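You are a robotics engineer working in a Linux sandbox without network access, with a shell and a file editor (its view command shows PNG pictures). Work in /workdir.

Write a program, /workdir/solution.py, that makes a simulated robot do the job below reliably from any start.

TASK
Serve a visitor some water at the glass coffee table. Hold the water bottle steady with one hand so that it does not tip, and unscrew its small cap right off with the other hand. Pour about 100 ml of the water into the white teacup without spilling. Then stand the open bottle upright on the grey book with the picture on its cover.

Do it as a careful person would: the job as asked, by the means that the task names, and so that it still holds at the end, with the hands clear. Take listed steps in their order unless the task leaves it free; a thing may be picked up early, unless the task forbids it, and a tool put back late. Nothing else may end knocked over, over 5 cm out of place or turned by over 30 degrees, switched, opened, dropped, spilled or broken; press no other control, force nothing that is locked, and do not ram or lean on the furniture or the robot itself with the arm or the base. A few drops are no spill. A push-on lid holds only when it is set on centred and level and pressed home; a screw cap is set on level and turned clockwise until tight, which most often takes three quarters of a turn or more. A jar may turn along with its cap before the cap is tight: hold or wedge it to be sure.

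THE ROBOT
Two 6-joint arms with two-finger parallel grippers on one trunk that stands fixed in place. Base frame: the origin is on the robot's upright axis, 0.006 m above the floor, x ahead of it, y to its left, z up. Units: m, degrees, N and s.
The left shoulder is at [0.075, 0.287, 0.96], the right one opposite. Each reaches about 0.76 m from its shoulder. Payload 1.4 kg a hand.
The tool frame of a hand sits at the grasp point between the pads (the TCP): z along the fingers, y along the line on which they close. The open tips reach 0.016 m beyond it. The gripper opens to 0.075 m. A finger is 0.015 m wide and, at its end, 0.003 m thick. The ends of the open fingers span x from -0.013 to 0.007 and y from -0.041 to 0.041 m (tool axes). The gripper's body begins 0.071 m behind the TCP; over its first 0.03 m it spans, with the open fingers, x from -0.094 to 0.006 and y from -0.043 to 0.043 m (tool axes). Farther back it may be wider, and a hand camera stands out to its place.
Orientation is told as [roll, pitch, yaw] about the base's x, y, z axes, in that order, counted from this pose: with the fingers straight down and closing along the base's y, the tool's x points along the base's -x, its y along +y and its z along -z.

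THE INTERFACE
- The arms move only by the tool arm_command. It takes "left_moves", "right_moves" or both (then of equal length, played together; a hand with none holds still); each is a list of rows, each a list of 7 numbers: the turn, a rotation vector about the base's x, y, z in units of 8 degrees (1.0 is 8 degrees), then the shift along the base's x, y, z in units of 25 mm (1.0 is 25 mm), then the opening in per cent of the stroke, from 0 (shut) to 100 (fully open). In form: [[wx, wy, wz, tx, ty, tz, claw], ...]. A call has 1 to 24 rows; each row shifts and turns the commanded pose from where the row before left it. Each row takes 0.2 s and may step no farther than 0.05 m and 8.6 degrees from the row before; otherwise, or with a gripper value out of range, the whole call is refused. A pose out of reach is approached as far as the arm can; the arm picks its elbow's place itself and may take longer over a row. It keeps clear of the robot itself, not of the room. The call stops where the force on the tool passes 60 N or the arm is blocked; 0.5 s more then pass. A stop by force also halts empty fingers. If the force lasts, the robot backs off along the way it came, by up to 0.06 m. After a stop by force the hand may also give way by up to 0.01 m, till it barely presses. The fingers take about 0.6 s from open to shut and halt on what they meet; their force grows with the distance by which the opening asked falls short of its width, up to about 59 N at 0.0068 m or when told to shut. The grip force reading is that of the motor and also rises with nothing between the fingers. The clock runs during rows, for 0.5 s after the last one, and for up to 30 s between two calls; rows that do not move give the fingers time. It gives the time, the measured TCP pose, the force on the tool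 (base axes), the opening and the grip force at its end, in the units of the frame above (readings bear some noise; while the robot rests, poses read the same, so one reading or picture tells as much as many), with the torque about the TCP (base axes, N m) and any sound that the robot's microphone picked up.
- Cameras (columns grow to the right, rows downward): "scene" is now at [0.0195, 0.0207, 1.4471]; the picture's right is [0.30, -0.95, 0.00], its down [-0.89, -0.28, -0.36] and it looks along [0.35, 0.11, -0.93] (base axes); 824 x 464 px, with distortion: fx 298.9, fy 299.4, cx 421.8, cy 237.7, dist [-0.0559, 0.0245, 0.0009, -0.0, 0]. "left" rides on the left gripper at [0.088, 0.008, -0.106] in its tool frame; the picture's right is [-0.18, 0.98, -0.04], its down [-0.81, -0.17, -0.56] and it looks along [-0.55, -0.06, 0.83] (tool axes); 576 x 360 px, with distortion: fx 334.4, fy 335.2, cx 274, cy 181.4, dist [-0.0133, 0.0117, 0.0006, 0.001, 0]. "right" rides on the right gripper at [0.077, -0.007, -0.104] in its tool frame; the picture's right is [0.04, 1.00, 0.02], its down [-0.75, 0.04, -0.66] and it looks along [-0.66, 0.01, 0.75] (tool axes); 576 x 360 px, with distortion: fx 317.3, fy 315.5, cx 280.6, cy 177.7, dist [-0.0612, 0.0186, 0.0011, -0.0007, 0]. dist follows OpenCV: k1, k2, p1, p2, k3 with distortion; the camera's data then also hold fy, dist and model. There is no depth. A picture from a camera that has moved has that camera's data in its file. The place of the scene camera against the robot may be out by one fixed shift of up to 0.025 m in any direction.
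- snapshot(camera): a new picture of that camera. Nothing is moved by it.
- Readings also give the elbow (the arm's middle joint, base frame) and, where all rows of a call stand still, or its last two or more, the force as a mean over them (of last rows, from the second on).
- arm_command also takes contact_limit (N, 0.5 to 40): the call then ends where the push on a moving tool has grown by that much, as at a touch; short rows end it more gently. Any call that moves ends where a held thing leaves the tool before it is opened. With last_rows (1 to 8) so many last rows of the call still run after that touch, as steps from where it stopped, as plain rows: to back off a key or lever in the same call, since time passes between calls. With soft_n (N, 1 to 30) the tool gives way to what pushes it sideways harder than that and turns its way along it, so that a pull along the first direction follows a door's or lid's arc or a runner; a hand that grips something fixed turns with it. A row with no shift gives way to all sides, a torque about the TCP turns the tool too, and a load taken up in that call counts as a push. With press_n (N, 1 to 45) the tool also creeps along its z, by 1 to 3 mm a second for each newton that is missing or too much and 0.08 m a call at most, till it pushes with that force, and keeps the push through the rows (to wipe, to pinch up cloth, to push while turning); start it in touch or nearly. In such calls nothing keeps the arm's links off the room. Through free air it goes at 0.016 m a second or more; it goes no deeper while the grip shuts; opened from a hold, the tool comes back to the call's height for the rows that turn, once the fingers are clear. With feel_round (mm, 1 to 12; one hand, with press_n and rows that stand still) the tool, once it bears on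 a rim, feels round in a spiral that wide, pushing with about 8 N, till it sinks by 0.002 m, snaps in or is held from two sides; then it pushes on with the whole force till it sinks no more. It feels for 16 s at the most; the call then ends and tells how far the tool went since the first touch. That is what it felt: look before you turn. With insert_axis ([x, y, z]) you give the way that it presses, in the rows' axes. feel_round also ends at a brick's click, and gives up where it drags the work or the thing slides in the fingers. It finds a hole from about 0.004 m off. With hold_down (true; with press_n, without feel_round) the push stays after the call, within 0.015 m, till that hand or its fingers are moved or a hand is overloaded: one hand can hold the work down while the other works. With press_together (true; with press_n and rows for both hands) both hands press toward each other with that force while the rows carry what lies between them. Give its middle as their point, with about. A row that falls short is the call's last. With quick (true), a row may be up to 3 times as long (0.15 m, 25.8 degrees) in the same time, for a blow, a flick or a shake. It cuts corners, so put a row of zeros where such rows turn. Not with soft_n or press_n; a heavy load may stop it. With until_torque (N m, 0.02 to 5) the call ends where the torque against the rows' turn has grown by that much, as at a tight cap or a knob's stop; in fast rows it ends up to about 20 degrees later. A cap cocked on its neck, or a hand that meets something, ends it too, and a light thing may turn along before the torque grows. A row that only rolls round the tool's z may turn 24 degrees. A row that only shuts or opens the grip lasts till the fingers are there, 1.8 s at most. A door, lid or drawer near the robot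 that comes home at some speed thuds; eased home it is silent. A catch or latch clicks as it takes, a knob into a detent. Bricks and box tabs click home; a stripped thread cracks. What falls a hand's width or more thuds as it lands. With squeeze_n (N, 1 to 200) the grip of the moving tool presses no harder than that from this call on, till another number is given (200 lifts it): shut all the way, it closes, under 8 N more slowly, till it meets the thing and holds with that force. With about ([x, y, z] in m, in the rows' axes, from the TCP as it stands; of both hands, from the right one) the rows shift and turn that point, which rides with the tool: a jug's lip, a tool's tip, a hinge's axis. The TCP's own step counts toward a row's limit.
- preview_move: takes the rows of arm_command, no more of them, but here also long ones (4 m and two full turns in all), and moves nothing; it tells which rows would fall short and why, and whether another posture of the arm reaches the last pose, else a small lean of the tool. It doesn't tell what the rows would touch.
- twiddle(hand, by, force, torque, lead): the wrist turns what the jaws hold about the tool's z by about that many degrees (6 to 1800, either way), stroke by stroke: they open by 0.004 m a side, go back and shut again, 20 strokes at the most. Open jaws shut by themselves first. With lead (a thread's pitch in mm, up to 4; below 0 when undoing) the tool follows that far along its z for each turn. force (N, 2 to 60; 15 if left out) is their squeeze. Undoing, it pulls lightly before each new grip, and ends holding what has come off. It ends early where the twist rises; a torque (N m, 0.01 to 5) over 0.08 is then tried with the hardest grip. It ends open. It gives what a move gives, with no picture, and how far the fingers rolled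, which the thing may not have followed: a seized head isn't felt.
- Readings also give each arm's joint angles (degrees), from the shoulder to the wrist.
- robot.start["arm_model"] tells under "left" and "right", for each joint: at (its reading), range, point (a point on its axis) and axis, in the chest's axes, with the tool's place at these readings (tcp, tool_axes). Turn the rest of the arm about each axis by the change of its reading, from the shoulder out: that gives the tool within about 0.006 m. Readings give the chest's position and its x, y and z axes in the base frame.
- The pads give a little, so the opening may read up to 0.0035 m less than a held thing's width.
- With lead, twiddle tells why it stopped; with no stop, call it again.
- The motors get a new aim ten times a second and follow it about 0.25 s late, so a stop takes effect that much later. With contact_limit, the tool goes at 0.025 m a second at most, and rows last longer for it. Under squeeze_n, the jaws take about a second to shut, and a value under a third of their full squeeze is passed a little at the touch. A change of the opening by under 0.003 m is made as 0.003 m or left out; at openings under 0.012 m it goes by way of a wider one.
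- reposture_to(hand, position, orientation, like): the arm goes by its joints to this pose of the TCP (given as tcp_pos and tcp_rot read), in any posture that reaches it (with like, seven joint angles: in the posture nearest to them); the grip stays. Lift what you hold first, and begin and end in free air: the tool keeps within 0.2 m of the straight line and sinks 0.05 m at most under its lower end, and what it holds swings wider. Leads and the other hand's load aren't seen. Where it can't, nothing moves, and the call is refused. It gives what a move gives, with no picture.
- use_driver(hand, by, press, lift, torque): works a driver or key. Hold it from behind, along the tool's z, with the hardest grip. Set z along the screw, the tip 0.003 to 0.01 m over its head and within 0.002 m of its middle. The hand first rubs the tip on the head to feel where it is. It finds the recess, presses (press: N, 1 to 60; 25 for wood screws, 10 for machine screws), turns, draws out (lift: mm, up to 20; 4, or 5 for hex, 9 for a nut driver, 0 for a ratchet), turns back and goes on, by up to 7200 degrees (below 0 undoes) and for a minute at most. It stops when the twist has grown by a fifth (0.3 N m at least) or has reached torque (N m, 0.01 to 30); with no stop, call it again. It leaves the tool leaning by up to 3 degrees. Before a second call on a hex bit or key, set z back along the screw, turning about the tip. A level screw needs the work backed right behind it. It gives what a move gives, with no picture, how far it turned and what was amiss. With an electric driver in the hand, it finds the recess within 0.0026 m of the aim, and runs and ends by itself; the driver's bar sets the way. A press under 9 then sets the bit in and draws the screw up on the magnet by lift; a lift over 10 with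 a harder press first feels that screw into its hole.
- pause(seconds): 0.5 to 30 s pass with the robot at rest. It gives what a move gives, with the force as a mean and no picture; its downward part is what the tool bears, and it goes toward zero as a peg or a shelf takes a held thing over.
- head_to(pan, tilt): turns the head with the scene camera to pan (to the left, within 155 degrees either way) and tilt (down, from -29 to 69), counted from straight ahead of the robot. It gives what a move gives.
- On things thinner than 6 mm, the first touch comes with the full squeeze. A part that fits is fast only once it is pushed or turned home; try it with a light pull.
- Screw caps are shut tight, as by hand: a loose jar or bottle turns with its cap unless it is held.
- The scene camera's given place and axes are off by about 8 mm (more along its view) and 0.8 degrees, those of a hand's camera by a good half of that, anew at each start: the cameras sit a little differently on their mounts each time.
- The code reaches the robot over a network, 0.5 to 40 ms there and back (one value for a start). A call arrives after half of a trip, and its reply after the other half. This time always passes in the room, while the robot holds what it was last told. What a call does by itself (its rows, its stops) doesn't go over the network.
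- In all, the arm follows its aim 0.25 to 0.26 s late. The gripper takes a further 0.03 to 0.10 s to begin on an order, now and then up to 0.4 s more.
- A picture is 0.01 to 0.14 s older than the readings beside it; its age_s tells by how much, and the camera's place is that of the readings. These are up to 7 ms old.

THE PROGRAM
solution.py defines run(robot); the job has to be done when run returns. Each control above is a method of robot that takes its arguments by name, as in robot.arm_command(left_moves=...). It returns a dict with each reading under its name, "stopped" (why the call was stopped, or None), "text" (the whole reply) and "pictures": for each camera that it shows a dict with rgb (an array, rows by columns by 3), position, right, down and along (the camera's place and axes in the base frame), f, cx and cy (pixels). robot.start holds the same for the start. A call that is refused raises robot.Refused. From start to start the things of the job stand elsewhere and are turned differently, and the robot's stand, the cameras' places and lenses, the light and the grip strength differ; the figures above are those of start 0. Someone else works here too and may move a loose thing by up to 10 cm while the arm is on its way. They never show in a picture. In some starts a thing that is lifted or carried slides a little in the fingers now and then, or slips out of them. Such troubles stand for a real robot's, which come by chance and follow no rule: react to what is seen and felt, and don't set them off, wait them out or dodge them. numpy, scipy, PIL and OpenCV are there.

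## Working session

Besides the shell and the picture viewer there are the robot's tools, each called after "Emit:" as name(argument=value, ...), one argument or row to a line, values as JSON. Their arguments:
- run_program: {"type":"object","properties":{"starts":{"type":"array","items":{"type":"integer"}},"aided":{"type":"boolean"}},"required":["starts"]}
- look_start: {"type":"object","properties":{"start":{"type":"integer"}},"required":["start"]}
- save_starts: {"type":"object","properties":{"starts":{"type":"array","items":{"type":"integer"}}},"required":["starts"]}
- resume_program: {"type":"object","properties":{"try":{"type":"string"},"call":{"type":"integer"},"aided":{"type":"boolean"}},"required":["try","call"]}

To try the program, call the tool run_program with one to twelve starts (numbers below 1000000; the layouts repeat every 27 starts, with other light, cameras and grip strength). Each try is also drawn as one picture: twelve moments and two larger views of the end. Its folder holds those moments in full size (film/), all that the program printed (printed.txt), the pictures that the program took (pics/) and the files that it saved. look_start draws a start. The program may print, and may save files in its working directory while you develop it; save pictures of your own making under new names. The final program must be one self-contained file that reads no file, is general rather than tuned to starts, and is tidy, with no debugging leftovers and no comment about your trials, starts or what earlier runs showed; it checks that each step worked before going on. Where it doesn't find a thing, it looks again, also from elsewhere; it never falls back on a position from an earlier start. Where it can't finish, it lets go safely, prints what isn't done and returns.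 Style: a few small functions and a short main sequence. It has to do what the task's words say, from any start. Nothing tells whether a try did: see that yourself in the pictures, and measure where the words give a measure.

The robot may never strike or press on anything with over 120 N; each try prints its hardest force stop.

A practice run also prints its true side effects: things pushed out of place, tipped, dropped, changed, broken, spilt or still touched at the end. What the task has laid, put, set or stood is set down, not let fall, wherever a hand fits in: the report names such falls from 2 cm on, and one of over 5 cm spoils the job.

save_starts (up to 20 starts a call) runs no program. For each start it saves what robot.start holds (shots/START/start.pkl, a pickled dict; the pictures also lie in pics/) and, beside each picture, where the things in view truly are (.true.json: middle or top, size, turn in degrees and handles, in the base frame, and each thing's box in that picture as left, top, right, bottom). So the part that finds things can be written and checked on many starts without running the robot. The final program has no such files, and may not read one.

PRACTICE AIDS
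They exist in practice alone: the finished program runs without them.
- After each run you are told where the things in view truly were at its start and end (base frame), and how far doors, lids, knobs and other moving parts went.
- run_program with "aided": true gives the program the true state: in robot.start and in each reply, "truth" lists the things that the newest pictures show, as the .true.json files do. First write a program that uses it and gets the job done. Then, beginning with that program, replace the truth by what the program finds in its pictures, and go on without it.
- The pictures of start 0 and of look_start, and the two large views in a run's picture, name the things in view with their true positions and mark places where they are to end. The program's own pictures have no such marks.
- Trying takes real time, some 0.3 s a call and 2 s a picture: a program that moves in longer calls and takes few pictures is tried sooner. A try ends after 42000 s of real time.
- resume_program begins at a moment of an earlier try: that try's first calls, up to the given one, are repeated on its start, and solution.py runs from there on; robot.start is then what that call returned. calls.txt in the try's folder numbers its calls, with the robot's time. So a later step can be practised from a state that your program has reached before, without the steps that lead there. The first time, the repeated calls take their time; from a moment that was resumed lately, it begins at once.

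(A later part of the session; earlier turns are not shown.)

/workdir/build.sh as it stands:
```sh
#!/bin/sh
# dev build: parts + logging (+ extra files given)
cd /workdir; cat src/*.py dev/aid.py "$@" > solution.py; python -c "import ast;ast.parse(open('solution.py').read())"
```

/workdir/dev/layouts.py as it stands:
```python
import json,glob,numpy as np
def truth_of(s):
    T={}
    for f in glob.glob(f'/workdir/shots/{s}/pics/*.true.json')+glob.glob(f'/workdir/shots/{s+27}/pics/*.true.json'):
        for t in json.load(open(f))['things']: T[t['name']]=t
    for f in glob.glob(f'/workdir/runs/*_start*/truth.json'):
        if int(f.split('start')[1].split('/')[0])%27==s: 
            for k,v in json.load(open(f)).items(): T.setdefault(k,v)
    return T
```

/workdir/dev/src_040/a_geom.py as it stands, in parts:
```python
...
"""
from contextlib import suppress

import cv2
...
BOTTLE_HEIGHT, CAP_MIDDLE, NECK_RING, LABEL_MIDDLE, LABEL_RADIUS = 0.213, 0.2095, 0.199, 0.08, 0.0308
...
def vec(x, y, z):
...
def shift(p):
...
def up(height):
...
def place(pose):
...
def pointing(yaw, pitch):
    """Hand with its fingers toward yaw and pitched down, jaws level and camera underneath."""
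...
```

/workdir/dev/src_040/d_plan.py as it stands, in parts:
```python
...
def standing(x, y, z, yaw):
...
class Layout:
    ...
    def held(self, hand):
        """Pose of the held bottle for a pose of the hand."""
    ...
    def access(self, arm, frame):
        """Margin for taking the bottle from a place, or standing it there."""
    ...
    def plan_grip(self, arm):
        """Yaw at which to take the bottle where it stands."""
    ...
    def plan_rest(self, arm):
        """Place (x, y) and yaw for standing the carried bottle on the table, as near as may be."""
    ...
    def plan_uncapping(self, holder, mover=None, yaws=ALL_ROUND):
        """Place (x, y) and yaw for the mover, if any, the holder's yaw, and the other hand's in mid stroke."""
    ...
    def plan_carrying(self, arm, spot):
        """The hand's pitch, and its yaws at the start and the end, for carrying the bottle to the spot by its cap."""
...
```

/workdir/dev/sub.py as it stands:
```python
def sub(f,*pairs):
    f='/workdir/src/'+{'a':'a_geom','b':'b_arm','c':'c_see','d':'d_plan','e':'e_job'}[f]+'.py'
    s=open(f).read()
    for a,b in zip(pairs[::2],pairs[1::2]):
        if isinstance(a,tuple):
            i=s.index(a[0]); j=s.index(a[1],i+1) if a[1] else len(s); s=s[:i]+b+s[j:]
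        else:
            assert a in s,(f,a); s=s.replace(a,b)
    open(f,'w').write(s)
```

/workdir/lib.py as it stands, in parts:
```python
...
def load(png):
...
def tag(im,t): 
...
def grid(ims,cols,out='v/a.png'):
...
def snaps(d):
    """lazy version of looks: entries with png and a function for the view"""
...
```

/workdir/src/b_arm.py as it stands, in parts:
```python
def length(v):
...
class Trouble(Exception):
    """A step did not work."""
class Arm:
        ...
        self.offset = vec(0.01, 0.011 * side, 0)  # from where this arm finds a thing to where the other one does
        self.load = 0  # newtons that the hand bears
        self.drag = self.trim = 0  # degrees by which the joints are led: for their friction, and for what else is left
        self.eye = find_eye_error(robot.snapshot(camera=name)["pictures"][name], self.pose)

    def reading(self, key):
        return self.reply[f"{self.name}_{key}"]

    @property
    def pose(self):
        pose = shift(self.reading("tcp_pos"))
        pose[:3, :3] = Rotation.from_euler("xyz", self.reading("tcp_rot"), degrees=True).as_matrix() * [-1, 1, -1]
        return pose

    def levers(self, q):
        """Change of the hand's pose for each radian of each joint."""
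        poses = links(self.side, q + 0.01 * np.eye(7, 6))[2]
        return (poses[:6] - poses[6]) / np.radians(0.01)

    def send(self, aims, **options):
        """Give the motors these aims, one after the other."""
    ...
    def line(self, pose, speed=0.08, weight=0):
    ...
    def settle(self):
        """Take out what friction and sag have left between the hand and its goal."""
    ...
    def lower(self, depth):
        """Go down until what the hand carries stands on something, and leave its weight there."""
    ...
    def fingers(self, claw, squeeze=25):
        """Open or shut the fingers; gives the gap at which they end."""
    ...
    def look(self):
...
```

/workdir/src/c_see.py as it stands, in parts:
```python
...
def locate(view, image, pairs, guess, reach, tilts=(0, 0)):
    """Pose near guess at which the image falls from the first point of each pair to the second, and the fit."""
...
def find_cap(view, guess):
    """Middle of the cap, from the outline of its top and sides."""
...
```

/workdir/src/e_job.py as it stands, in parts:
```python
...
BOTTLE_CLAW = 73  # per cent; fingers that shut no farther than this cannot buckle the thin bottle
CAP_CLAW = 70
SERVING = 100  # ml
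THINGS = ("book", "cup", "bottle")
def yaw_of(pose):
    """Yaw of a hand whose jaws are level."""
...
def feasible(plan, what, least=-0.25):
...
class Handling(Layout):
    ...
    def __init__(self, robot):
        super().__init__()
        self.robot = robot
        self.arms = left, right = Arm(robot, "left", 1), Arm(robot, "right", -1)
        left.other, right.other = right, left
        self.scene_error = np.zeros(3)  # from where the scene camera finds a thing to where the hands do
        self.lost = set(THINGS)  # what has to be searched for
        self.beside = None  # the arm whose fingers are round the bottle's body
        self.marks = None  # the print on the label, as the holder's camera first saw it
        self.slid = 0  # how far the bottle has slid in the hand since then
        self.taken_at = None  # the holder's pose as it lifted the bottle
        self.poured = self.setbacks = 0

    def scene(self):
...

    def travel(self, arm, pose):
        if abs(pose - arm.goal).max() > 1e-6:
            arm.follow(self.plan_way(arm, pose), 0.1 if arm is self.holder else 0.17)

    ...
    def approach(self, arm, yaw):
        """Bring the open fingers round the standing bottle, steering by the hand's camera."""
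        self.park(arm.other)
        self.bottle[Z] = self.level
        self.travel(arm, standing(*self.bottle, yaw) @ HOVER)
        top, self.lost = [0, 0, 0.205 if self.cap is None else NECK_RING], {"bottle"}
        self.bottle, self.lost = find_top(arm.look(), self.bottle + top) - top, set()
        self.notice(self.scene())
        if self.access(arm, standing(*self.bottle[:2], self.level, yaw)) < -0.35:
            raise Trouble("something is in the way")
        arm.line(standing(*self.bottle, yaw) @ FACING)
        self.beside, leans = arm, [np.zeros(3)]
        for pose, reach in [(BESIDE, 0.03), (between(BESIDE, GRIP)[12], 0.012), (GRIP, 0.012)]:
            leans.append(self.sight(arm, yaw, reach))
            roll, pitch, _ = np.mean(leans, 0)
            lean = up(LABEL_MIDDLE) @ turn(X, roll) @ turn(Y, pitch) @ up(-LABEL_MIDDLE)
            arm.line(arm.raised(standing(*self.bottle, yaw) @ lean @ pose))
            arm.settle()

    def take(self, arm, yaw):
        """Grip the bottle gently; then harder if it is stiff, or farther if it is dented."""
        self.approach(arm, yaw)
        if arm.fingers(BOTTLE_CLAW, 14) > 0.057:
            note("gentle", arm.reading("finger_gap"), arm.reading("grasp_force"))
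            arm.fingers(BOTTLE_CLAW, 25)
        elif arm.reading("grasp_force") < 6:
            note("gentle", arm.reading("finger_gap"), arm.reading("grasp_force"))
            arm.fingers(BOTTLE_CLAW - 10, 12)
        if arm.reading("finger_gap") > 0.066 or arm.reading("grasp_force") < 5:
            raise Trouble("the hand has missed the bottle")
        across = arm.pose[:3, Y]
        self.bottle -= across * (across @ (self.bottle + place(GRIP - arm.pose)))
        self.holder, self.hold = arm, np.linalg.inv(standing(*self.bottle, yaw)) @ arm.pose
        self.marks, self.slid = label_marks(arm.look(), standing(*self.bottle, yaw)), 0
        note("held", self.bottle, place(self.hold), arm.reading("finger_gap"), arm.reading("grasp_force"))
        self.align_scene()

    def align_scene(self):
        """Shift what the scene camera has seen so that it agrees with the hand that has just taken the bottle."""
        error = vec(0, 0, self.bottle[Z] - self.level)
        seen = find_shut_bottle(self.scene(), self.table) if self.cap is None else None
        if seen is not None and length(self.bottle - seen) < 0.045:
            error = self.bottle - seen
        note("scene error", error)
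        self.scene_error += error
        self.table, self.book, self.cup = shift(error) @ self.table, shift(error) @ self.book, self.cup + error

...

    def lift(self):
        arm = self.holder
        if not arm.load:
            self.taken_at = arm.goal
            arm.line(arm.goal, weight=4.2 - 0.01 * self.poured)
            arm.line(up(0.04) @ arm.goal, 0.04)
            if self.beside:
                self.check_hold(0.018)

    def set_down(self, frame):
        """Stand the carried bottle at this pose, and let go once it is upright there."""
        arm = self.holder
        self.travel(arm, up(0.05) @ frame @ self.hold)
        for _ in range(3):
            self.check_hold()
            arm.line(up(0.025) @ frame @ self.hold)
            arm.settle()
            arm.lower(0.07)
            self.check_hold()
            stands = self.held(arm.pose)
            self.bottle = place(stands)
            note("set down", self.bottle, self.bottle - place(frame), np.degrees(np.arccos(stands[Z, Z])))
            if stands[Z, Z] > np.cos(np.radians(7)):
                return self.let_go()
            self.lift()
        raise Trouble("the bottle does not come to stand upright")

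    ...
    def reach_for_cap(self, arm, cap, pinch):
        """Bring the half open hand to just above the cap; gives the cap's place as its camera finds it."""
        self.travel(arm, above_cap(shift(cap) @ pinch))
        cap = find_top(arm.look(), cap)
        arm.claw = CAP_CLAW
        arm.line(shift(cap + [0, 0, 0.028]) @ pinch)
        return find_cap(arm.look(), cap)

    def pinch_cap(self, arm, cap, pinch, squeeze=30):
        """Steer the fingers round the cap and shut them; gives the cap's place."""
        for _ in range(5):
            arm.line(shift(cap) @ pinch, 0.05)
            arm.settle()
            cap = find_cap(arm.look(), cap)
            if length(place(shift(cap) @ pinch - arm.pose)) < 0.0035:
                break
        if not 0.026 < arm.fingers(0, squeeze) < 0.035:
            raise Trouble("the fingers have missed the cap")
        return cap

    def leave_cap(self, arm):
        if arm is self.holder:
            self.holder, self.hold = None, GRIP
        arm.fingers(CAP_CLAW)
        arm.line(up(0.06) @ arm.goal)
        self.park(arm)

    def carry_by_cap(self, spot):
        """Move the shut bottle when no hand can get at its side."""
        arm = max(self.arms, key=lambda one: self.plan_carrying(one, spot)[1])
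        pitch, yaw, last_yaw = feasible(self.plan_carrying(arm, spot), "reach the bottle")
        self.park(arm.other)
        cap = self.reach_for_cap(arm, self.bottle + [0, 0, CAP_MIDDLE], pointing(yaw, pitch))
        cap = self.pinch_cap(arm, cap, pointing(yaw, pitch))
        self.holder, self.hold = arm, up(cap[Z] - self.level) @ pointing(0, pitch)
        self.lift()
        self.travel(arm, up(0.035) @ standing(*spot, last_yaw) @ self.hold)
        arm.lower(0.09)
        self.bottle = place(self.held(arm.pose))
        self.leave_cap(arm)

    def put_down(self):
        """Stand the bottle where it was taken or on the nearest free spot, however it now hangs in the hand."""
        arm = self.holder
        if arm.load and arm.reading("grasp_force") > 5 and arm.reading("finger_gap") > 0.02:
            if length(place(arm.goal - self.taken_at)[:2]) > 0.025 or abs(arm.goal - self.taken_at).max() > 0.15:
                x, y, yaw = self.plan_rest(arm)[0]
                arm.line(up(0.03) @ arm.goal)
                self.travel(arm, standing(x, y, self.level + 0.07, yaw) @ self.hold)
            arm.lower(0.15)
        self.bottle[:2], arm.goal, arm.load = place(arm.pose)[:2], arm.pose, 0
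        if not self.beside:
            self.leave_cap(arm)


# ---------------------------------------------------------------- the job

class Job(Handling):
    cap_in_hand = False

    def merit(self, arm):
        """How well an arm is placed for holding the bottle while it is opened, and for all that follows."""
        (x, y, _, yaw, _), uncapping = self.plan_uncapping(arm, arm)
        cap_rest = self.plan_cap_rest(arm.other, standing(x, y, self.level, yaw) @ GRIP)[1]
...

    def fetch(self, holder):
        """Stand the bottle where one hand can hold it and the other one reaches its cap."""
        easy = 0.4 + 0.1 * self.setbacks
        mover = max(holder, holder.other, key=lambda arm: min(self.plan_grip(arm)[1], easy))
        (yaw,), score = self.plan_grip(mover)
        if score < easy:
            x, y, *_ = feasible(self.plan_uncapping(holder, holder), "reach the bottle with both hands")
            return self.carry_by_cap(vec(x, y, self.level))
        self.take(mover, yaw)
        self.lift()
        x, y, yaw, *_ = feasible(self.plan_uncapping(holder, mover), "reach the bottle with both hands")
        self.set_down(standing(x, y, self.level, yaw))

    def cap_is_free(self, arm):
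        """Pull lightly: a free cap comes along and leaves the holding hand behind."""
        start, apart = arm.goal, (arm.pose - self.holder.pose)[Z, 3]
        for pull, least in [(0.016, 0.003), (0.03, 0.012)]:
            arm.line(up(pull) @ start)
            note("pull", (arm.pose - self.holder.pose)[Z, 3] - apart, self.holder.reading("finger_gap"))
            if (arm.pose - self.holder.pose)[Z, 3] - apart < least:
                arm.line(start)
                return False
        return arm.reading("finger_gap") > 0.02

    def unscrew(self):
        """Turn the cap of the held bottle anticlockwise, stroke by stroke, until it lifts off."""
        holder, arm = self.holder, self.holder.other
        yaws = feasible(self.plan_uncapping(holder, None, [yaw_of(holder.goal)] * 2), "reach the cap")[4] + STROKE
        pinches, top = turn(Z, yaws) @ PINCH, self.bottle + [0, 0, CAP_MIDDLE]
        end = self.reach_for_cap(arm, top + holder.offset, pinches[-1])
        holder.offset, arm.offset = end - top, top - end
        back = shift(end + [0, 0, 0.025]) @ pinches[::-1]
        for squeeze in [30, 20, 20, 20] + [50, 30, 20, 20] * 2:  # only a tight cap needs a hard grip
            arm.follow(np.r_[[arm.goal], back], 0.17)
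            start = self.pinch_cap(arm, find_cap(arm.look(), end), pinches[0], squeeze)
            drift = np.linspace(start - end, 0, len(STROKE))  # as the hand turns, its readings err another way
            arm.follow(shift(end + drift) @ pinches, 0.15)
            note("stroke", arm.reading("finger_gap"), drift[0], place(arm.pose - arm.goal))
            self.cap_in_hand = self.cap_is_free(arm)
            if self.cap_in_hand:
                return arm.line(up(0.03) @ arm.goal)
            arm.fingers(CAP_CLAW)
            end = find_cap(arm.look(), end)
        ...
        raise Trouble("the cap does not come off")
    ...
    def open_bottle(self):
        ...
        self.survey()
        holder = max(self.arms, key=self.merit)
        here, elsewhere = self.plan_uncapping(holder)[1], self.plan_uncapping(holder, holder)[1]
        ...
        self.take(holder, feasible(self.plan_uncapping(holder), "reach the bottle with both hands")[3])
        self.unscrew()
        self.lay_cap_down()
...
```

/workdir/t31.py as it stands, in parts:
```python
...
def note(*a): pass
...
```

```bash
cd /workdir && python - <<'E'
exec(open('dev/sub.py').read())
sub('a',"from contextlib import suppress\n","from collections import Counter\nfrom contextlib import suppress\n")
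sub('e',
"CAP_CLAW = 70\n","CAP_CLAW = 90\nUPRIGHT = np.cos(np.radians(7))\n",
"        self.poured = self.setbacks = 0\n","        self.tries = Counter()  # how often each arm has been tried in each role\n        self.poured = self.setbacks = 0\n",
"    def travel(self, arm, pose):",
'''    def choose(self, role, merit):
        """The arm with the higher merit for a role; it counts for less the more often it has been tried in it."""
        return max(self.arms, key=lambda arm: merit(arm) - 0.05 * self.tries[role, arm] ** 2)

    def travel(self, arm, pose):''',
"        if self.access(arm, standing(*self.bottle[:2], self.level, yaw)) < -0.35:\n",
"        if self.access(arm, standing(*self.bottle[:2], self.level + np.array([[0], [0.025]]), yaw)).max() < -0.35:\n",
("    def take(self, arm, yaw):","        across = arm.pose"),
'''    def take(self, arm, yaw):
        self.approach(arm, yaw)
        self.grip(arm, yaw)
        self.align_scene()

    def grip(self, arm, yaw):
        """Grip the shut bottle firmly; the open one gently, then harder if it is stiff or farther if it is dented."""
        if self.cap is None or arm.fingers(BOTTLE_CLAW, 14) > 0.057:
            arm.fingers(BOTTLE_CLAW, 25)
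        elif arm.reading("grasp_force") < 6:
            note("gentle", arm.reading("finger_gap"), arm.reading("grasp_force"))
            arm.fingers(BOTTLE_CLAW - 10, 12)
        if arm.reading("finger_gap") > 0.066 or arm.reading("grasp_force") < 5:
            raise Trouble("the hand has missed the bottle")
''',
'''arm.reading("grasp_force"))
        self.align_scene()
''','''arm.reading("grasp_force"))
''',
"with the hand that has just taken the bottle","with the hand that has just found the bottle",
"            arm.line(arm.goal, weight=4.2 - 0.01 * self.poured)\n","            arm.line(arm.goal, weight=4.2 - 0.01 * self.poured)\n",
"stands[Z, Z] > np.cos(np.radians(7))","stands[Z, Z] > UPRIGHT",
("    def pinch_cap(","    def leave_cap"),
'''    def pinch_cap(self, arm, cap, pinch, squeeze=30):
        """Steer the fingers over the cap and down round it, and shut them; gives the cap's place."""
        for height in [0.025] * int(arm.goal[Z, 3] > cap[Z] + 0.02) + [0] * 4:
            arm.line(shift(cap + [0, 0, height]) @ pinch, 0.05)
            arm.settle()
            cap = find_cap(arm.look(), cap)
            if length(place(shift(cap) @ pinch - arm.pose)) < 0.0035:
                break
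        if not 0.026 < arm.fingers(0, squeeze) < 0.035:
            raise Trouble("the fingers have missed the cap")
        return cap

''',
("    def carry_by_cap(","# ---------------------------------------------------------------- the job"),
'''    def put_down(self):
        """Stand the bottle upright where it was taken or on the nearest free spot, however it now sits in the hand."""
        arm = self.holder
        if arm.reading("grasp_force") > 5 and arm.reading("finger_gap") > 0.02:
            for step in [self.check_hold] * bool(self.beside) + [self.bring_to_rest]:
                with suppress(Trouble):
                    step()
            if arm.load:
                arm.lower(0.15)
        self.bottle[:2], arm.goal, arm.load = place(arm.pose)[:2], arm.pose, 0
        if not self.beside:
            self.leave_cap(arm)

    def bring_to_rest(self):
        arm = self.holder
        if self.held(arm.goal)[Z, Z] < UPRIGHT or arm.load and length(place(arm.goal - self.taken_at)[:2]) > 0.025:
            x, y, yaw = self.plan_rest(arm)[0]
            arm.line(up(0.03) @ arm.goal, weight=self.weight - arm.load)
            self.travel(arm, standing(x, y, self.level + 0.07, yaw) @ self.hold)


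''',
"            arm.line(arm.goal, weight=4.2 - 0.01 * self.poured)\n","            arm.line(arm.goal, weight=self.weight)\n",
"    def lift(self):",
'''    @property
    def weight(self):
        return 4.2 - 0.01 * self.poured

    def lift(self):''',
("    def fetch(","    def cap_is_free"),
'''    def spot_for(self, holder, mover):
        """Place and yaw at which the mover can stand the bottle for the holder."""
        x, y, yaw, *_ = feasible(self.plan_uncapping(holder, mover), "reach the bottle with both hands")
        return vec(x, y, self.level), yaw

    def fetch_by_cap(self, holder):
        """Move the shut bottle when no hand can get at its side."""
        spot = self.spot_for(holder, holder)[0]
        arm = self.choose("carry", lambda one: self.plan_carrying(one, spot)[1])
        self.tries["carry", arm] += 1
        pitch, yaw, last_yaw = feasible(self.plan_carrying(arm, spot), "reach the bottle")
        cap = self.reach_for_cap(arm, self.bottle + [0, 0, CAP_MIDDLE], pointing(yaw, pitch))
        self.bottle = cap - [0, 0, CAP_MIDDLE]
        self.align_scene()
        spot = self.spot_for(holder, holder)[0]
        cap = self.pinch_cap(arm, cap, pointing(yaw, pitch))
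        self.holder, self.hold = arm, up(cap[Z] - self.level) @ pointing(0, pitch)
        self.lift()
        self.travel(arm, up(0.035) @ standing(*spot, last_yaw) @ self.hold)
        arm.lower(0.09)
        self.bottle = place(self.held(arm.pose))
        self.leave_cap(arm)

    def fetch(self, holder):
        """Stand the bottle where one hand can hold it and the other one reaches its cap."""
        easy = 0.4 + 0.1 * self.setbacks
        mover = max(holder, holder.other, key=lambda arm: min(self.plan_grip(arm)[1], easy))
        (yaw,), score = self.plan_grip(mover)
        if score < easy:
            return self.fetch_by_cap(holder)
        self.take(mover, yaw)
        self.lift()
        spot, yaw = self.spot_for(holder, mover)
        self.set_down(standing(*spot, yaw))

    def renew_hold(self):
        """Take a new grip if the bottle has turned or tipped in the holding hand."""
        arm, view = self.holder, self.holder.look()
        note("spun?", locate(view, view.red, self.marks, self.held(arm.pose), 0.002, (2, 4))[1])
        if locate(view, view.red, self.marks, self.held(arm.pose), 0.002, (2, 4))[1] < 0.5:
            arm.fingers(100)
            self.grip(arm, yaw_of(arm.goal))

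''',
"[30, 20, 20, 20] + [50, 30, 20, 20] * 2","[30, 18, 18, 18] + [50, 30, 18, 18] * 2",
'''            arm.fingers(CAP_CLAW)
            end = find_cap''','''            arm.fingers(CAP_CLAW)
            self.renew_hold()
            end = find_cap''',
("        holder = max(self.arms, key=self.merit)","        self.unscrew()"),
'''        holder = self.choose("hold", self.merit)
        here, elsewhere = self.plan_uncapping(holder)[1], self.plan_uncapping(holder, holder)[1]
        if here < min(0.6, elsewhere - 0.1) + 0.05 * self.tries["hold", holder] ** 2:
            self.fetch(holder)
        self.tries["hold", holder] += 1
        self.take(holder, feasible(self.plan_uncapping(holder), "reach the bottle with both hands")[3])
''',
"Bring the half open hand","Bring the open hand")
E
./final.sh; ./build.sh
```

```text
unused []
undefined set()
long plan_way 27
long pour 31
1383 lines; over 120: [277]
[]
```

Emit:
run_program(
  starts=[135,137,141,144,152,157,158,149,160,143,136,142],
)

```text
start 135: the program ran to its end; ended at 439 s after 425 calls; force stops 0; side effects: none; picture: runs/062_start135/film.png
truly, at the start (base frame, m): water bottle middle [0.359, -0.099, 0.513], turned 45.0 degrees; teacup middle [0.275, 0.244, 0.438], turned -9.0 degrees; grey design book middle [0.361, -0.368, 0.459], turned -94.0 degrees; lid middle [0.359, -0.099, 0.617], turned 45.0 degrees; grey design book cover middle [0.362, -0.368, 0.469], turned to -0.0 degrees (shut 0.0, open 175.0); black photo book cover middle [0.374, -0.344, 0.445], turned to -0.0 degrees (shut 0.0, open 175.0); black photo book middle [0.376, -0.344, 0.427], turned 86.0 degrees
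truly, at the end (base frame, m): water bottle middle [0.394, -0.39, 0.577], turned -106.0 degrees; teacup middle [0.275, 0.244, 0.438], turned -9.0 degrees; grey design book middle [0.361, -0.368, 0.459], turned -94.0 degrees
truly, parts that move: grey design book cover turns from 0 (shut) to 175 (open) degrees: -0 at the start, -0 to -0 on the way, -0 at the end; black photo book cover turns from 0 (shut) to 175 (open) degrees: -0 at the start, -0 to -0 on the way, -0 at the end
The cup holds about 104 ml. All done.

start 137: the program ran to its end; ended at 528 s after 527 calls; force stops 0; side effects: water bottle broken; picture: runs/062_start137/film.png
truly, at the start (base frame, m): water bottle middle [0.286, -0.32, 0.512], turned -156.0 degrees; teacup middle [0.353, 0.0, 0.437], turned 111.0 degrees; lid middle [0.286, -0.32, 0.616], turned -156.0 degrees
truly, at the end (base frame, m): water bottle middle [0.023, -0.61, 0.581], turned -26.0 degrees; teacup middle [0.353, 0.0, 0.437], turned 111.0 degrees; grey design book middle [0.061, -0.542, 0.461], turned 39.0 degrees
truly, parts that move: black photo book cover turns from 0 (shut) to 175 (open) degrees: -0 at the start, -0 to -0 on the way, -0 at the end; grey design book cover turns from 0 (shut) to 175 (open) degrees: -0 at the start, -0 to -0 on the way, -0 at the end
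Trouble while pouring the water: the bottle has slipped in the hand
The cup holds about 102 ml. All done.

start 141: the program ran to its end; ended at 371 s after 208 calls; force stops 0; side effects: none; picture: runs/062_start141/film.png
truly, at the start (base frame, m): water bottle middle [0.592, 0.211, 0.51], turned 51.0 degrees; teacup middle [0.356, 0.413, 0.434], turned 108.0 degrees; grey design book middle [0.591, -0.026, 0.459], turned 105.0 degrees; lid middle [0.592, 0.211, 0.613], turned 51.0 degrees; grey design book cover middle [0.589, -0.027, 0.47], turned to -0.0 degrees (shut 0.0, open 175.0); black photo book cover middle [0.603, -0.038, 0.445], turned to -0.0 degrees (shut 0.0, open 175.0); black photo book middle [0.601, -0.039, 0.425], turned -68.0 degrees
truly, at the end (base frame, m): water bottle middle [0.588, 0.239, 0.51], turned 57.0 degrees; teacup middle [0.356, 0.413, 0.434], turned 108.0 degrees; grey design book middle [0.591, -0.026, 0.459], turned 105.0 degrees
truly, parts that move: grey design book cover turns from 0 (shut) to 175 (open) degrees: -0 at the start, -0 to -0 on the way, -0 at the end; black photo book cover turns from 0 (shut) to 175 (open) degrees: -0 at the start, -0 to -0 on the way, -0 at the end
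Trouble while opening the bottle: the fingers have missed the cap
Trouble while opening the bottle: the fingers have missed the cap
Trouble while opening the bottle: the fingers have missed the cap
Trouble while opening the bottle: the fingers have missed the cap
Trouble while opening the bottle: the fingers have missed the cap
Trouble while opening the bottle: the fingers have missed the cap
Trouble while opening the bottle: the fingers have missed the cap
Trouble while opening the bottle: the fingers have missed the cap
The cup holds about 0 ml. Not done: opening the bottle, pouring the water, standing the bottle on the book

start 144: the program ran to its end; ended at 377 s after 413 calls; force stops 0; side effects: none; picture: runs/062_start144/film.png
truly, at the start (base frame, m): water bottle middle [0.331, -0.068, 0.513], turned -72.0 degrees; teacup middle [0.403, 0.06, 0.438], turned 172.0 degrees; grey design book middle [0.547, -0.454, 0.457], turned -102.0 degrees; lid middle [0.331, -0.068, 0.617], turned -72.0 degrees; grey design book cover middle [0.549, -0.454, 0.467], turned to -0.0 degrees (shut 0.0, open 175.0); black photo book cover middle [0.554, -0.441, 0.444], turned to -0.0 degrees (shut 0.0, open 175.0); black photo book middle [0.556, -0.442, 0.426], turned 74.0 degrees
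truly, at the end (base frame, m): water bottle middle [0.549, -0.456, 0.575], turned -118.0 degrees; teacup middle [0.403, 0.06, 0.438], turned 172.0 degrees; grey design book middle [0.547, -0.454, 0.457], turned -102.0 degrees
truly, parts that move: grey design book cover turns from 0 (shut) to 175 (open) degrees: -0 at the start, -0 to -0 on the way, -0 at the end; black photo book cover turns from 0 (shut) to 175 (open) degrees: -0 at the start, -0 to -0 on the way, -0 at the end
The cup holds about 101 ml. All done.

start 152: the program ran to its end; ended at 385 s after 404 calls; force stops 0; side effects: none; picture: runs/062_start152/film.png
truly, at the start (base frame, m): water bottle middle [0.492, -0.127, 0.522], turned -42.0 degrees; teacup middle [0.561, -0.246, 0.447], turned 170.0 degrees; grey design book middle [0.364, 0.173, 0.466], turned 96.0 degrees; lid middle [0.492, -0.127, 0.626], turned -42.0 degrees; grey design book cover middle [0.362, 0.173, 0.476], turned to -0.0 degrees (shut 0.0, open 175.0); black photo book cover middle [0.357, 0.182, 0.453], turned to -0.0 degrees (shut 0.0, open 175.0); black photo book middle [0.355, 0.182, 0.435], turned -83.0 degrees; glass coffee table middle [0.397, 0.003, 0.214], turned 96.0 degrees
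truly, at the end (base frame, m): water bottle middle [0.359, 0.173, 0.584], turned 112.0 degrees; teacup middle [0.561, -0.246, 0.447], turned 170.0 degrees; grey design book middle [0.364, 0.173, 0.466], turned 96.0 degrees
truly, parts that move: grey design book cover turns from 0 (shut) to 175 (open) degrees: -0 at the start, -0 to -0 on the way, -0 at the end; black photo book cover turns from 0 (shut) to 175 (open) degrees: -0 at the start, -0 to -0 on the way, -0 at the end
The cup holds about 95 ml. All done.

start 157: the program ran to its end; ended at 446 s after 453 calls; force stops 0; side effects: none; picture: runs/062_start157/film.png
truly, at the start (base frame, m): water bottle middle [0.516, -0.039, 0.515], turned 146.0 degrees; teacup middle [0.261, 0.044, 0.439], turned -128.0 degrees; grey design book middle [0.452, -0.324, 0.457], turned 105.0 degrees; lid middle [0.516, -0.039, 0.618], turned 146.0 degrees; grey design book cover middle [0.451, -0.325, 0.467], turned to -0.0 degrees (shut 0.0, open 175.0); black photo book cover middle [0.438, -0.341, 0.444], turned to -0.0 degrees (shut 0.0, open 175.0); black photo book middle [0.436, -0.342, 0.427], turned -75.0 degrees; glass coffee table middle [0.447, -0.184, 0.207], turned -96.0 degrees
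truly, at the end (base frame, m): water bottle middle [0.45, -0.307, 0.575], turned 162.0 degrees; teacup middle [0.261, 0.044, 0.439], turned -128.0 degrees; grey design book middle [0.452, -0.324, 0.457], turned 105.0 degrees
truly, parts that move: grey design book cover turns from 0 (shut) to 175 (open) degrees: -0 at the start, -0 to -0 on the way, -0 at the end; black photo book cover turns from 0 (shut) to 175 (open) degrees: -0 at the start, -0 to -0 on the way, -0 at the end
The cup holds about 105 ml. All done.

start 158: the program ran to its end; ended at 449 s after 471 calls; force stops 0; side effects: none; picture: runs/062_start158/film.png
truly, at the start (base frame, m): water bottle middle [0.461, -0.185, 0.511], turned 121.0 degrees; teacup middle [0.405, 0.029, 0.436], turned 22.0 degrees; grey design book middle [0.511, -0.515, 0.459], turned -153.0 degrees; lid middle [0.461, -0.185, 0.615], turned 121.0 degrees
truly, at the end (base frame, m): water bottle middle [0.51, -0.544, 0.578], turned 63.0 degrees; teacup middle [0.405, 0.029, 0.436], turned 22.0 degrees; grey design book middle [0.511, -0.515, 0.459], turned -153.0 degrees
truly, parts that move: grey design book cover turns from 0 (shut) to 175 (open) degrees: -0 at the start, -0 to -0 on the way, -0 at the end; black photo book cover turns from 0 (shut) to 175 (open) degrees: -0 at the start, -0 to -0 on the way, -0 at the end
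The cup holds about 96 ml. All done.

start 149: the program ran to its end; ended at 369 s after 398 calls; force stops 0; side effects: none; picture: runs/062_start149/film.png
truly, at the start (base frame, m): water bottle middle [0.5, -0.263, 0.514], turned 78.0 degrees; teacup middle [0.353, -0.072, 0.439], turned -87.0 degrees; grey design book middle [0.511, -0.51, 0.462], turned -163.0 degrees; lid middle [0.5, -0.263, 0.618], turned 78.0 degrees; grey design book cover middle [0.512, -0.512, 0.472], turned to -0.0 degrees (shut 0.0, open 175.0); black photo book cover middle [0.503, -0.509, 0.448], turned to -0.0 degrees (shut 0.0, open 175.0)
truly, at the end (base frame, m): water bottle middle [0.526, -0.504, 0.581], turned 129.0 degrees; teacup middle [0.353, -0.072, 0.439], turned -87.0 degrees; grey design book middle [0.511, -0.51, 0.462], turned -163.0 degrees
truly, parts that move: grey design book cover turns from 0 (shut) to 175 (open) degrees: -0 at the start, -0 to -0 on the way, -0 at the end; black photo book cover turns from 0 (shut) to 175 (open) degrees: -0 at the start, -0 to -0 on the way, -0 at the end
The cup holds about 98 ml. All done.

start 160: the program ran to its end; ended at 441 s after 474 calls; force stops 0; side effects: none; picture: runs/062_start160/film.png
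truly, at the start (base frame, m): water bottle middle [0.39, -0.248, 0.523], turned 96.0 degrees; teacup middle [0.367, -0.084, 0.448], turned -27.0 degrees; grey design book middle [0.503, -0.529, 0.468], turned 44.0 degrees; lid middle [0.39, -0.248, 0.627], turned 96.0 degrees
truly, at the end (base frame, m): water bottle middle [0.503, -0.543, 0.586], turned -53.0 degrees; teacup middle [0.367, -0.084, 0.448], turned -27.0 degrees; grey design book middle [0.503, -0.529, 0.468], turned 44.0 degrees
truly, parts that move: grey design book cover turns from 0 (shut) to 175 (open) degrees: -0 at the start, -0 to -0 on the way, -0 at the end; black photo book cover turns from 0 (shut) to 175 (open) degrees: -0 at the start, -0 to -0 on the way, -0 at the end
Trouble while pouring the water: the bottle has slipped in the hand
The cup holds about 95 ml. All done.

start 143: the program ran to its end; ended at 460 s after 478 calls; force stops 0; side effects: none; picture: runs/062_start143/film.png
truly, at the start (base frame, m): water bottle middle [0.425, -0.175, 0.524], turned 165.0 degrees; teacup middle [0.478, 0.071, 0.448], turned -23.0 degrees; grey design book middle [0.586, -0.479, 0.467], turned 168.0 degrees; lid middle [0.425, -0.175, 0.627], turned 165.0 degrees
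truly, at the end (base frame, m): water bottle middle [0.6, -0.472, 0.585], turned -77.0 degrees; teacup middle [0.478, 0.071, 0.448], turned -23.0 degrees; grey design book middle [0.586, -0.479, 0.467], turned 168.0 degrees
truly, parts that move: grey design book cover turns from 0 (shut) to 175 (open) degrees: -0 at the start, -0 to -0 on the way, -0 at the end; black photo book cover turns from 0 (shut) to 175 (open) degrees: -0 at the start, -0 to -0 on the way, -0 at the end
The cup holds about 98 ml. All done.

start 136: the program ran to its end; ended at 449 s after 495 calls; force stops 0; side effects: none; picture: runs/062_start136/film.png
truly, at the start (base frame, m): water bottle middle [0.441, 0.131, 0.511], turned -155.0 degrees; teacup middle [0.47, 0.307, 0.435], turned 80.0 degrees; grey design book middle [0.522, -0.213, 0.458], turned 159.0 degrees; lid middle [0.441, 0.131, 0.614], turned -155.0 degrees; grey design book cover middle [0.521, -0.215, 0.469], turned to -0.0 degrees (shut 0.0, open 175.0); black photo book cover middle [0.528, -0.217, 0.444], turned to -0.0 degrees (shut 0.0, open 175.0); black photo book middle [0.528, -0.215, 0.425], turned 164.0 degrees; glass coffee table middle [0.521, -0.029, 0.203], turned -96.0 degrees
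truly, at the end (base frame, m): water bottle middle [0.529, -0.215, 0.577], turned 63.0 degrees; teacup middle [0.47, 0.307, 0.435], turned 80.0 degrees; grey design book middle [0.522, -0.213, 0.458], turned 159.0 degrees
truly, parts that move: grey design book cover turns from 0 (shut) to 175 (open) degrees: -0 at the start, -0 to -0 on the way, -0 at the end; black photo book cover turns from 0 (shut) to 175 (open) degrees: -0 at the start, -0 to -0 on the way, -0 at the end
The cup holds about 107 ml. All done.

start 142: the program ran to its end; ended at 377 s after 411 calls; force stops 0; side effects: none; picture: runs/062_start142/film.png
truly, at the start (base frame, m): water bottle middle [0.558, -0.009, 0.524], turned 73.0 degrees; teacup middle [0.445, 0.088, 0.449], turned -95.0 degrees; grey design book middle [0.6, -0.313, 0.467], turned 3.0 degrees; lid middle [0.558, -0.009, 0.628], turned 73.0 degrees; grey design book cover middle [0.6, -0.311, 0.476], turned to -0.0 degrees (shut 0.0, open 175.0); black photo book cover middle [0.584, -0.33, 0.454], turned to -0.0 degrees (shut 0.0, open 175.0); black photo book middle [0.584, -0.329, 0.436], turned 179.0 degrees; glass coffee table middle [0.571, -0.18, 0.216], turned -93.0 degrees
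truly, at the end (base frame, m): water bottle middle [0.606, -0.307, 0.584], turned 27.0 degrees; teacup middle [0.445, 0.088, 0.449], turned -95.0 degrees; grey design book middle [0.6, -0.313, 0.467], turned 3.0 degrees
truly, parts that move: grey design book cover turns from 0 (shut) to 175 (open) degrees: -0 at the start, -0 to -0 on the way, -0 at the end; black photo book cover turns from 0 (shut) to 175 (open) degrees: -0 at the start, -0 to -0 on the way, -0 at the end
The cup holds about 102 ml. All done.
```

```bash
cd /workdir; d=runs/062_start141; head -24 $d/notes.txt | cut -c1-200; python - <<'E'
import pickle
L=pickle.load(open('/workdir/runs/062_start141/log.pkl','rb'))
for i,e in enumerate(L):
    if 'fingers' in e['stack'] and 'pinch_cap' in e['stack']:
        n=e['arm']; print(i+1,n,e['reply'][n+'_finger_gap'],e['reply'][n+'_grasp_force'],e['reply']['stopped'])
E
```

```text
10 table 0.6264 [0.59  0.116 0.41 ]
11 book 1.0461 [ 0.6   -0.048  0.475]
11 rim fit 0.75 [0.3581 0.369  0.5154]
11 plan reach the bottle with both hands 0.1597 [  0.4109  -0.1202 -60.1412 -59.4351  47.9712]
11 plan reach the bottle 1.0557 [ 54.996  -25.7832 -28.2561]
19 cap fit 0.9429 [0.6172 0.2043 0.6079] [ 0.0041 -0.0023 -0.0014]
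20 scene error [ 0.016   0.0077 -0.0116]
20 plan reach the bottle with both hands 0.0465 [  0.4203  -0.078  -70.4044 -70.6811  76.623 ]
23 cap fit 0.9428 [0.6167 0.2037 0.6086] [ 0.0038 -0.0023 -0.0012]
26 cap fit 0.9208 [0.6144 0.2038 0.6096] [ 0.0007 -0.0003  0.0002]
27 TROUBLE opening the bottle the fingers have missed the cap
35 book 1.0434 [ 0.616  -0.0403  0.4634]
35 rim fit 0.74 [0.3747 0.3773 0.5021]
35 plan reach the bottle with both hands 0.0674 [  0.4214  -0.0845 -56.3273 -53.4059  68.177 ]
35 plan reach the bottle 1.041 [54.9917 -9.2069 -9.176 ]
43 cap fit 0.9431 [0.6192 0.2145 0.6084] [ 0.0049 -0.0013 -0.0017]
44 scene error [0.002  0.0072 0.0005]
44 plan reach the bottle with both hands 0.0821 [  0.4247  -0.0844 -45.1881 -56.2881  36.1589]
47 cap fit 0.9434 [0.619  0.2143 0.6082] [ 0.0047 -0.0013 -0.0015]
50 cap fit 0.9127 [0.6169 0.2141 0.6088] [ 0.0018 -0.0005 -0.0002]
51 TROUBLE opening the bottle the fingers have missed the cap
59 book 1.045 [ 0.618  -0.0332  0.4639]
59 rim fit 0.74 [0.3763 0.384  0.5036]
59 plan reach the bottle with both hands 0.0765 [  0.4241  -0.0805 -62.0801 -71.7726  33.395 ]
27 left 0.0 42.8 None
51 left 0.0006 0.0 None
75 left 0.0004 0.0 None
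101 left 0.0 28.8 None
125 left 0.0 42.9 None
151 left 0.0002 0.0 None
175 left 0.0 1.2 None
201 left 0.0 0.0 None
```

```bash
cd /workdir && cat > t44.py <<'E'
import pickle,sys,glob
for d in sys.argv[1:]:
    L=pickle.load(open(d+'/log.pkl','rb')); last=None; o=[]
    for i,e in enumerate(L):
        r=e['reply']
        if 'left_finger_gap' not in r: continue
        now=[r[n+k] for n in ('left','right') for k in ('_finger_gap','_grasp_force')]
        if last is None or max(abs(now[0]-last[0]),abs(now[2]-last[2]))>0.0007 or max(abs(now[1]-last[1]),abs(now[3]-last[3]))>3 or r['stopped']:
            s=[x for x in e['stack'] if x not in('send','follow','line','fingers','travel')][0]
            o.append(f"{i+1}:{s[:7]} "+",".join('-' if now[k]>0.066 else f"{now[k]*1e3:.1f}/{now[k+1]:.0f}" for k in (0,2))+('!' if r['stopped'] else '')); last=now
    print(d,'; '.join(o))
E
python t44.py runs/062_start137; grep -v "fit\|water\|tilt\|aim " runs/062_start137/notes.txt | cut -c1-140
```

```text
runs/062_start137 4:park -,-; 23:reach_f -,-; 40:pinch_c -,30.4/28; 73:leave_c -,-; 77:park -,-; 97:grip 52.8/48,-!; 106:reach_f 52.8/48,-; 123:pinch_c 52.8/48,30.4/27; 125:unscrew 54.4/1,30.4/27; 130:unscrew 54.8/2,-; 142:pinch_c 54.4/1,30.4/16; 149:unscrew 54.8/2,-; 158:pinch_c 54.8/2,30.8/15; 197:shed_ca 54.8/3,-; 202:park 54.8/3,-; 211:let_go -,-; 241:grip 54.4/3,-; 242:grip 50.0/10,-; 421:set_dow 49.2/8,-; 446:let_go -,-; 477:grip -,54.4/2!; 478:grip -,51.2/9; 487:stand_o -,50.4/8; 489:stand_o -,49.6/9; 517:let_go -,-
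10 table 0.4082 [ 0.2   -0.418  0.41 ]
11 book 0.5746 [-0.198 -0.51   0.475]
11 plan look there 1.0726 [-89.0984  90.       0.42    92.3998]
14 book 0.9414 [ 0.048 -0.54   0.475]
16 plan reach the bottle with both hands 0.0197 [  0.2774  -0.087  -85.6504 -85.9358  90.3882]
16 plan reach the bottle 0.0258 [ 50.8488  82.3889 115.3245]
25 scene error [-0.0027  0.0019 -0.0042]
25 plan reach the bottle with both hands -0.0106 [  0.2755  -0.0748 -88.4538 -88.6778  56.9517]
79 plan reach the bottle with both hands 0.0421 [  0.2729  -0.0729 -97.5276 -89.2721  45.0076]
85 book 0.5567 [-0.2007 -0.5081  0.4708]
97 !! stopped in row 4 (left hand): the held thing left the tool; the commanded pose is now the measured one ['stopped in row 4 (left hand):
98 held [ 0.2715 -0.0836  0.4049] [-0.0009 -0.      0.0724] 0.0528 48.1
99 scene error [ 0.0031 -0.0023 -0.0009]
99 plan reach the cap 0.1155 [   0.2715   -0.0836 -112.3045  -88.9126   46.5913]
125 stroke 0.0304 [ 0.0051 -0.0007 -0.0078] [-0.0016  0.0025 -0.0028]
127 pull 0.0026 0.0544
131 spun? 0.7167
144 stroke 0.0304 [ 0.0056 -0.0067 -0.0039] [-0.001   0.0023 -0.0016]
146 pull 0.0025 0.0544
150 spun? 0.6368
160 stroke 0.0308 [ 0.0037 -0.0044 -0.0043] [0.0018 0.0032 0.0008]
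162 pull 0.0149 0.0548
164 pull 0.0294 0.0548
166 plan lay the cap down 1.0855 [  0.398   -0.4054 -74.1942   0.    ]
196 cap down [ 0.003   0.0014 -0.0046]
205 book 0.4159 [-0.1976 -0.5104  0.4699]
205 plan pour into the cup 1.0369 [-128.9546   18.9116  121.0868   50.0309    0.3482   12.8201]
210 hold 0.25 [20.7] [21.1]
223 book 0.4167 [-0.1976 -0.5104  0.4699]
223 open bottle 0.3446 [0.006 0.    0.   ]
223 plan take the bottle 0.1628 [-92.6536]
229 book 0.4177 [-0.1976 -0.5104  0.4699]
241 gentle 0.0544 3.3
243 held [ 0.2625 -0.0819  0.4046] [0.0001 0.     0.072 ] 0.05 10.5
243 scene error [ 0.      0.     -0.0002]
244 book 0.4162 [-0.1976 -0.5104  0.4696]
244 plan pour into the cup 1.0325 [-135.4605   13.8582   93.0173   50.9009    0.3498   -9.5137]
249 hold 0.84 [0.6] [1.1]
254 hold 0.79 [1.2] [1.4]
262 cup moved [-0.002  -0.0062  0.    ]
264 plan look from the side 1.0424 [17.691  45.8304  0.2931  6.9922]
278 aimed [ 0.001   0.0028 -0.0054]
408 calm 102.0142
417 hold 0.8 [0.6] [1.2]
417 plan pass the bottle from hand to hand 0.2029 [  0.2632  -0.0872 -90.2948 108.335 ]
422 hold 0.68 [8.6] [8.2]
422 slipped [-0.0029 -0.0002  0.0796] 32.3598
445 hold 0.7 [1.] [0.9]
445 set down [ 0.274  -0.1011  0.4086] [ 0.0108 -0.014   0.0039] 2.5079
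453 plan take the bottle 0.3316 [105.8716]
463 book 0.4445 [ 0.0724 -0.7144  0.4696]
477 !! stopped in row 4 (right hand): the held thing left the tool; the commanded pose is now the measured one ['stopped in row 4 (right han
477 gentle 0.0544 2.3
479 held [ 0.268  -0.091   0.4084] [-0.0009 -0.      0.0726] 0.0512 8.9
479 scene error [0.     0.     0.0038]
484 hold 0.75 [0.2] [0.5]
485 book 0.4848 [ 0.2284 -0.2884  0.4734]
485 plan reach the book 0.49 [ -0.0678  -0.0183 -35.5082]
490 book 0.4759 [ 0.0124 -0.7204  0.4734]
490 plan reach the book 0.4854 [  -0.063    -0.0252 -161.5542]
497 hold 0.41 [1.9] [9.4]
497 slipped [0.0004 0.0013 0.0818] 23.3358
516 hold 0.43 [3.4] [1.8]
516 set down [ 0.0127 -0.6038  0.4815] [-0.0057 -0.0025  0.008 ] 2.0136
527 book 0.4158 [ 0.0544 -0.7264  0.4734]
527 open bottle 0.3158 [ 0.004 -0.006  0.   ]
```

```bash
cd /workdir && python - <<'E'
exec(open('lib.py').read())
L=pickle.load(open('runs/062_start137/log.pkl','rb'))
print(L[96]['kw'].keys(),L[96]['reply']['text'][:420]); print([ (i+1,L[i]['reply'].get('clock'),L[i]['reply'].get('left_finger_gap'),L[i]['reply'].get('left_grasp_force'),L[i]['reply'].get('left_contact_force')) for i in range(92,127) if L[i]['call']=='arm_command'])
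ims=[]
for e in snaps('runs/062_start137'):
    if e['cam']=='left' and 90<e['i']<135: ims.append(tag(cv2.imread(e['png']),e['i']))
ims=ims[-3:]
for e in snaps('runs/062_start141'):
    if e['cam']=='left' and e['i']<28:
        print(e['i'],e.get('eye'))
        if e['i'] in (1,23,26): ims.append(tag(cv2.imread(e['png']),e['i']))
grid(ims,3)
E
```

```text
dict_keys(['left_moves', 'squeeze_n']) clock: 130.5
left_tcp_pos: [0.2715, -0.0827, 0.4773]
left_tcp_rot: [-1.1, -67.0, -87.9]
left_contact_force: [-0.1, 1.0, 0.4]
left_mean force: [0.61, 1.16, 2.54]
left_torque: [-0.06, -0.04, -0.03]
left_finger_gap: 0.0528
left_grasp_force: 48.1
left_joint angles: [49.6, 109.8, 0.0, 86.0, -77.1, 54.1, -17.4]
left_elbow: [0.234, 0.096, 0.87]
right_tcp_pos: [0.1487, -0.7865, 1.0756]
right_tcp_rot: [0.5, -65.0, -79.9]
righ
[(93, 126.0, 0.0752, 0.1, [0.2, -0.4, 4.8]), (96, 127.6, 0.0752, 0.2, [0.3, 1.1, 3.0]), (97, 130.5, 0.0528, 48.1, [-0.1, 1.0, 0.4]), (101, 137.8, 0.0528, 48.0, [1.3, -0.8, -1.0]), (103, 140.3, 0.0528, 47.6, [0.5, 0.2, -0.2]), (106, 141.7, 0.0528, 48.0, [0.0, -0.3, 0.0]), (109, 145.7, 0.0528, 48.3, [0.8, -0.6, 0.4]), (112, 146.9, 0.0528, 47.9, [0.4, 0.1, 0.1]), (115, 148.5, 0.0528, 47.8, [-0.5, -0.2, -0.5]), (117, 149.3, 0.0528, 47.8, [0.2, -0.5, -0.1]), (119, 150.1, 0.0528, 47.6, [-0.1, 1.1, -0.3]), (121, 150.8, 0.0528, 47.9, [0.3, -0.8, 1.3]), (123, 153.8, 0.0528, 48.0, [0.2, -1.6, 0.0]), (125, 158.2, 0.0544, 1.3, [-0.5, -0.5, -0.7]), (127, 159.6, 0.0544, 1.2, [-0.6, 0.9, 0.9])]
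1 None
16 (array([-0.0192,  0.0011,  0.0145]), np.float32(0.56959534))
19 (array([-0.0192,  0.0011,  0.0145]), np.float32(0.56959534))
23 (array([-0.0192,  0.0011,  0.0145]), np.float32(0.56959534))
26 (array([-0.0192,  0.0011,  0.0145]), np.float32(0.56959534))
```

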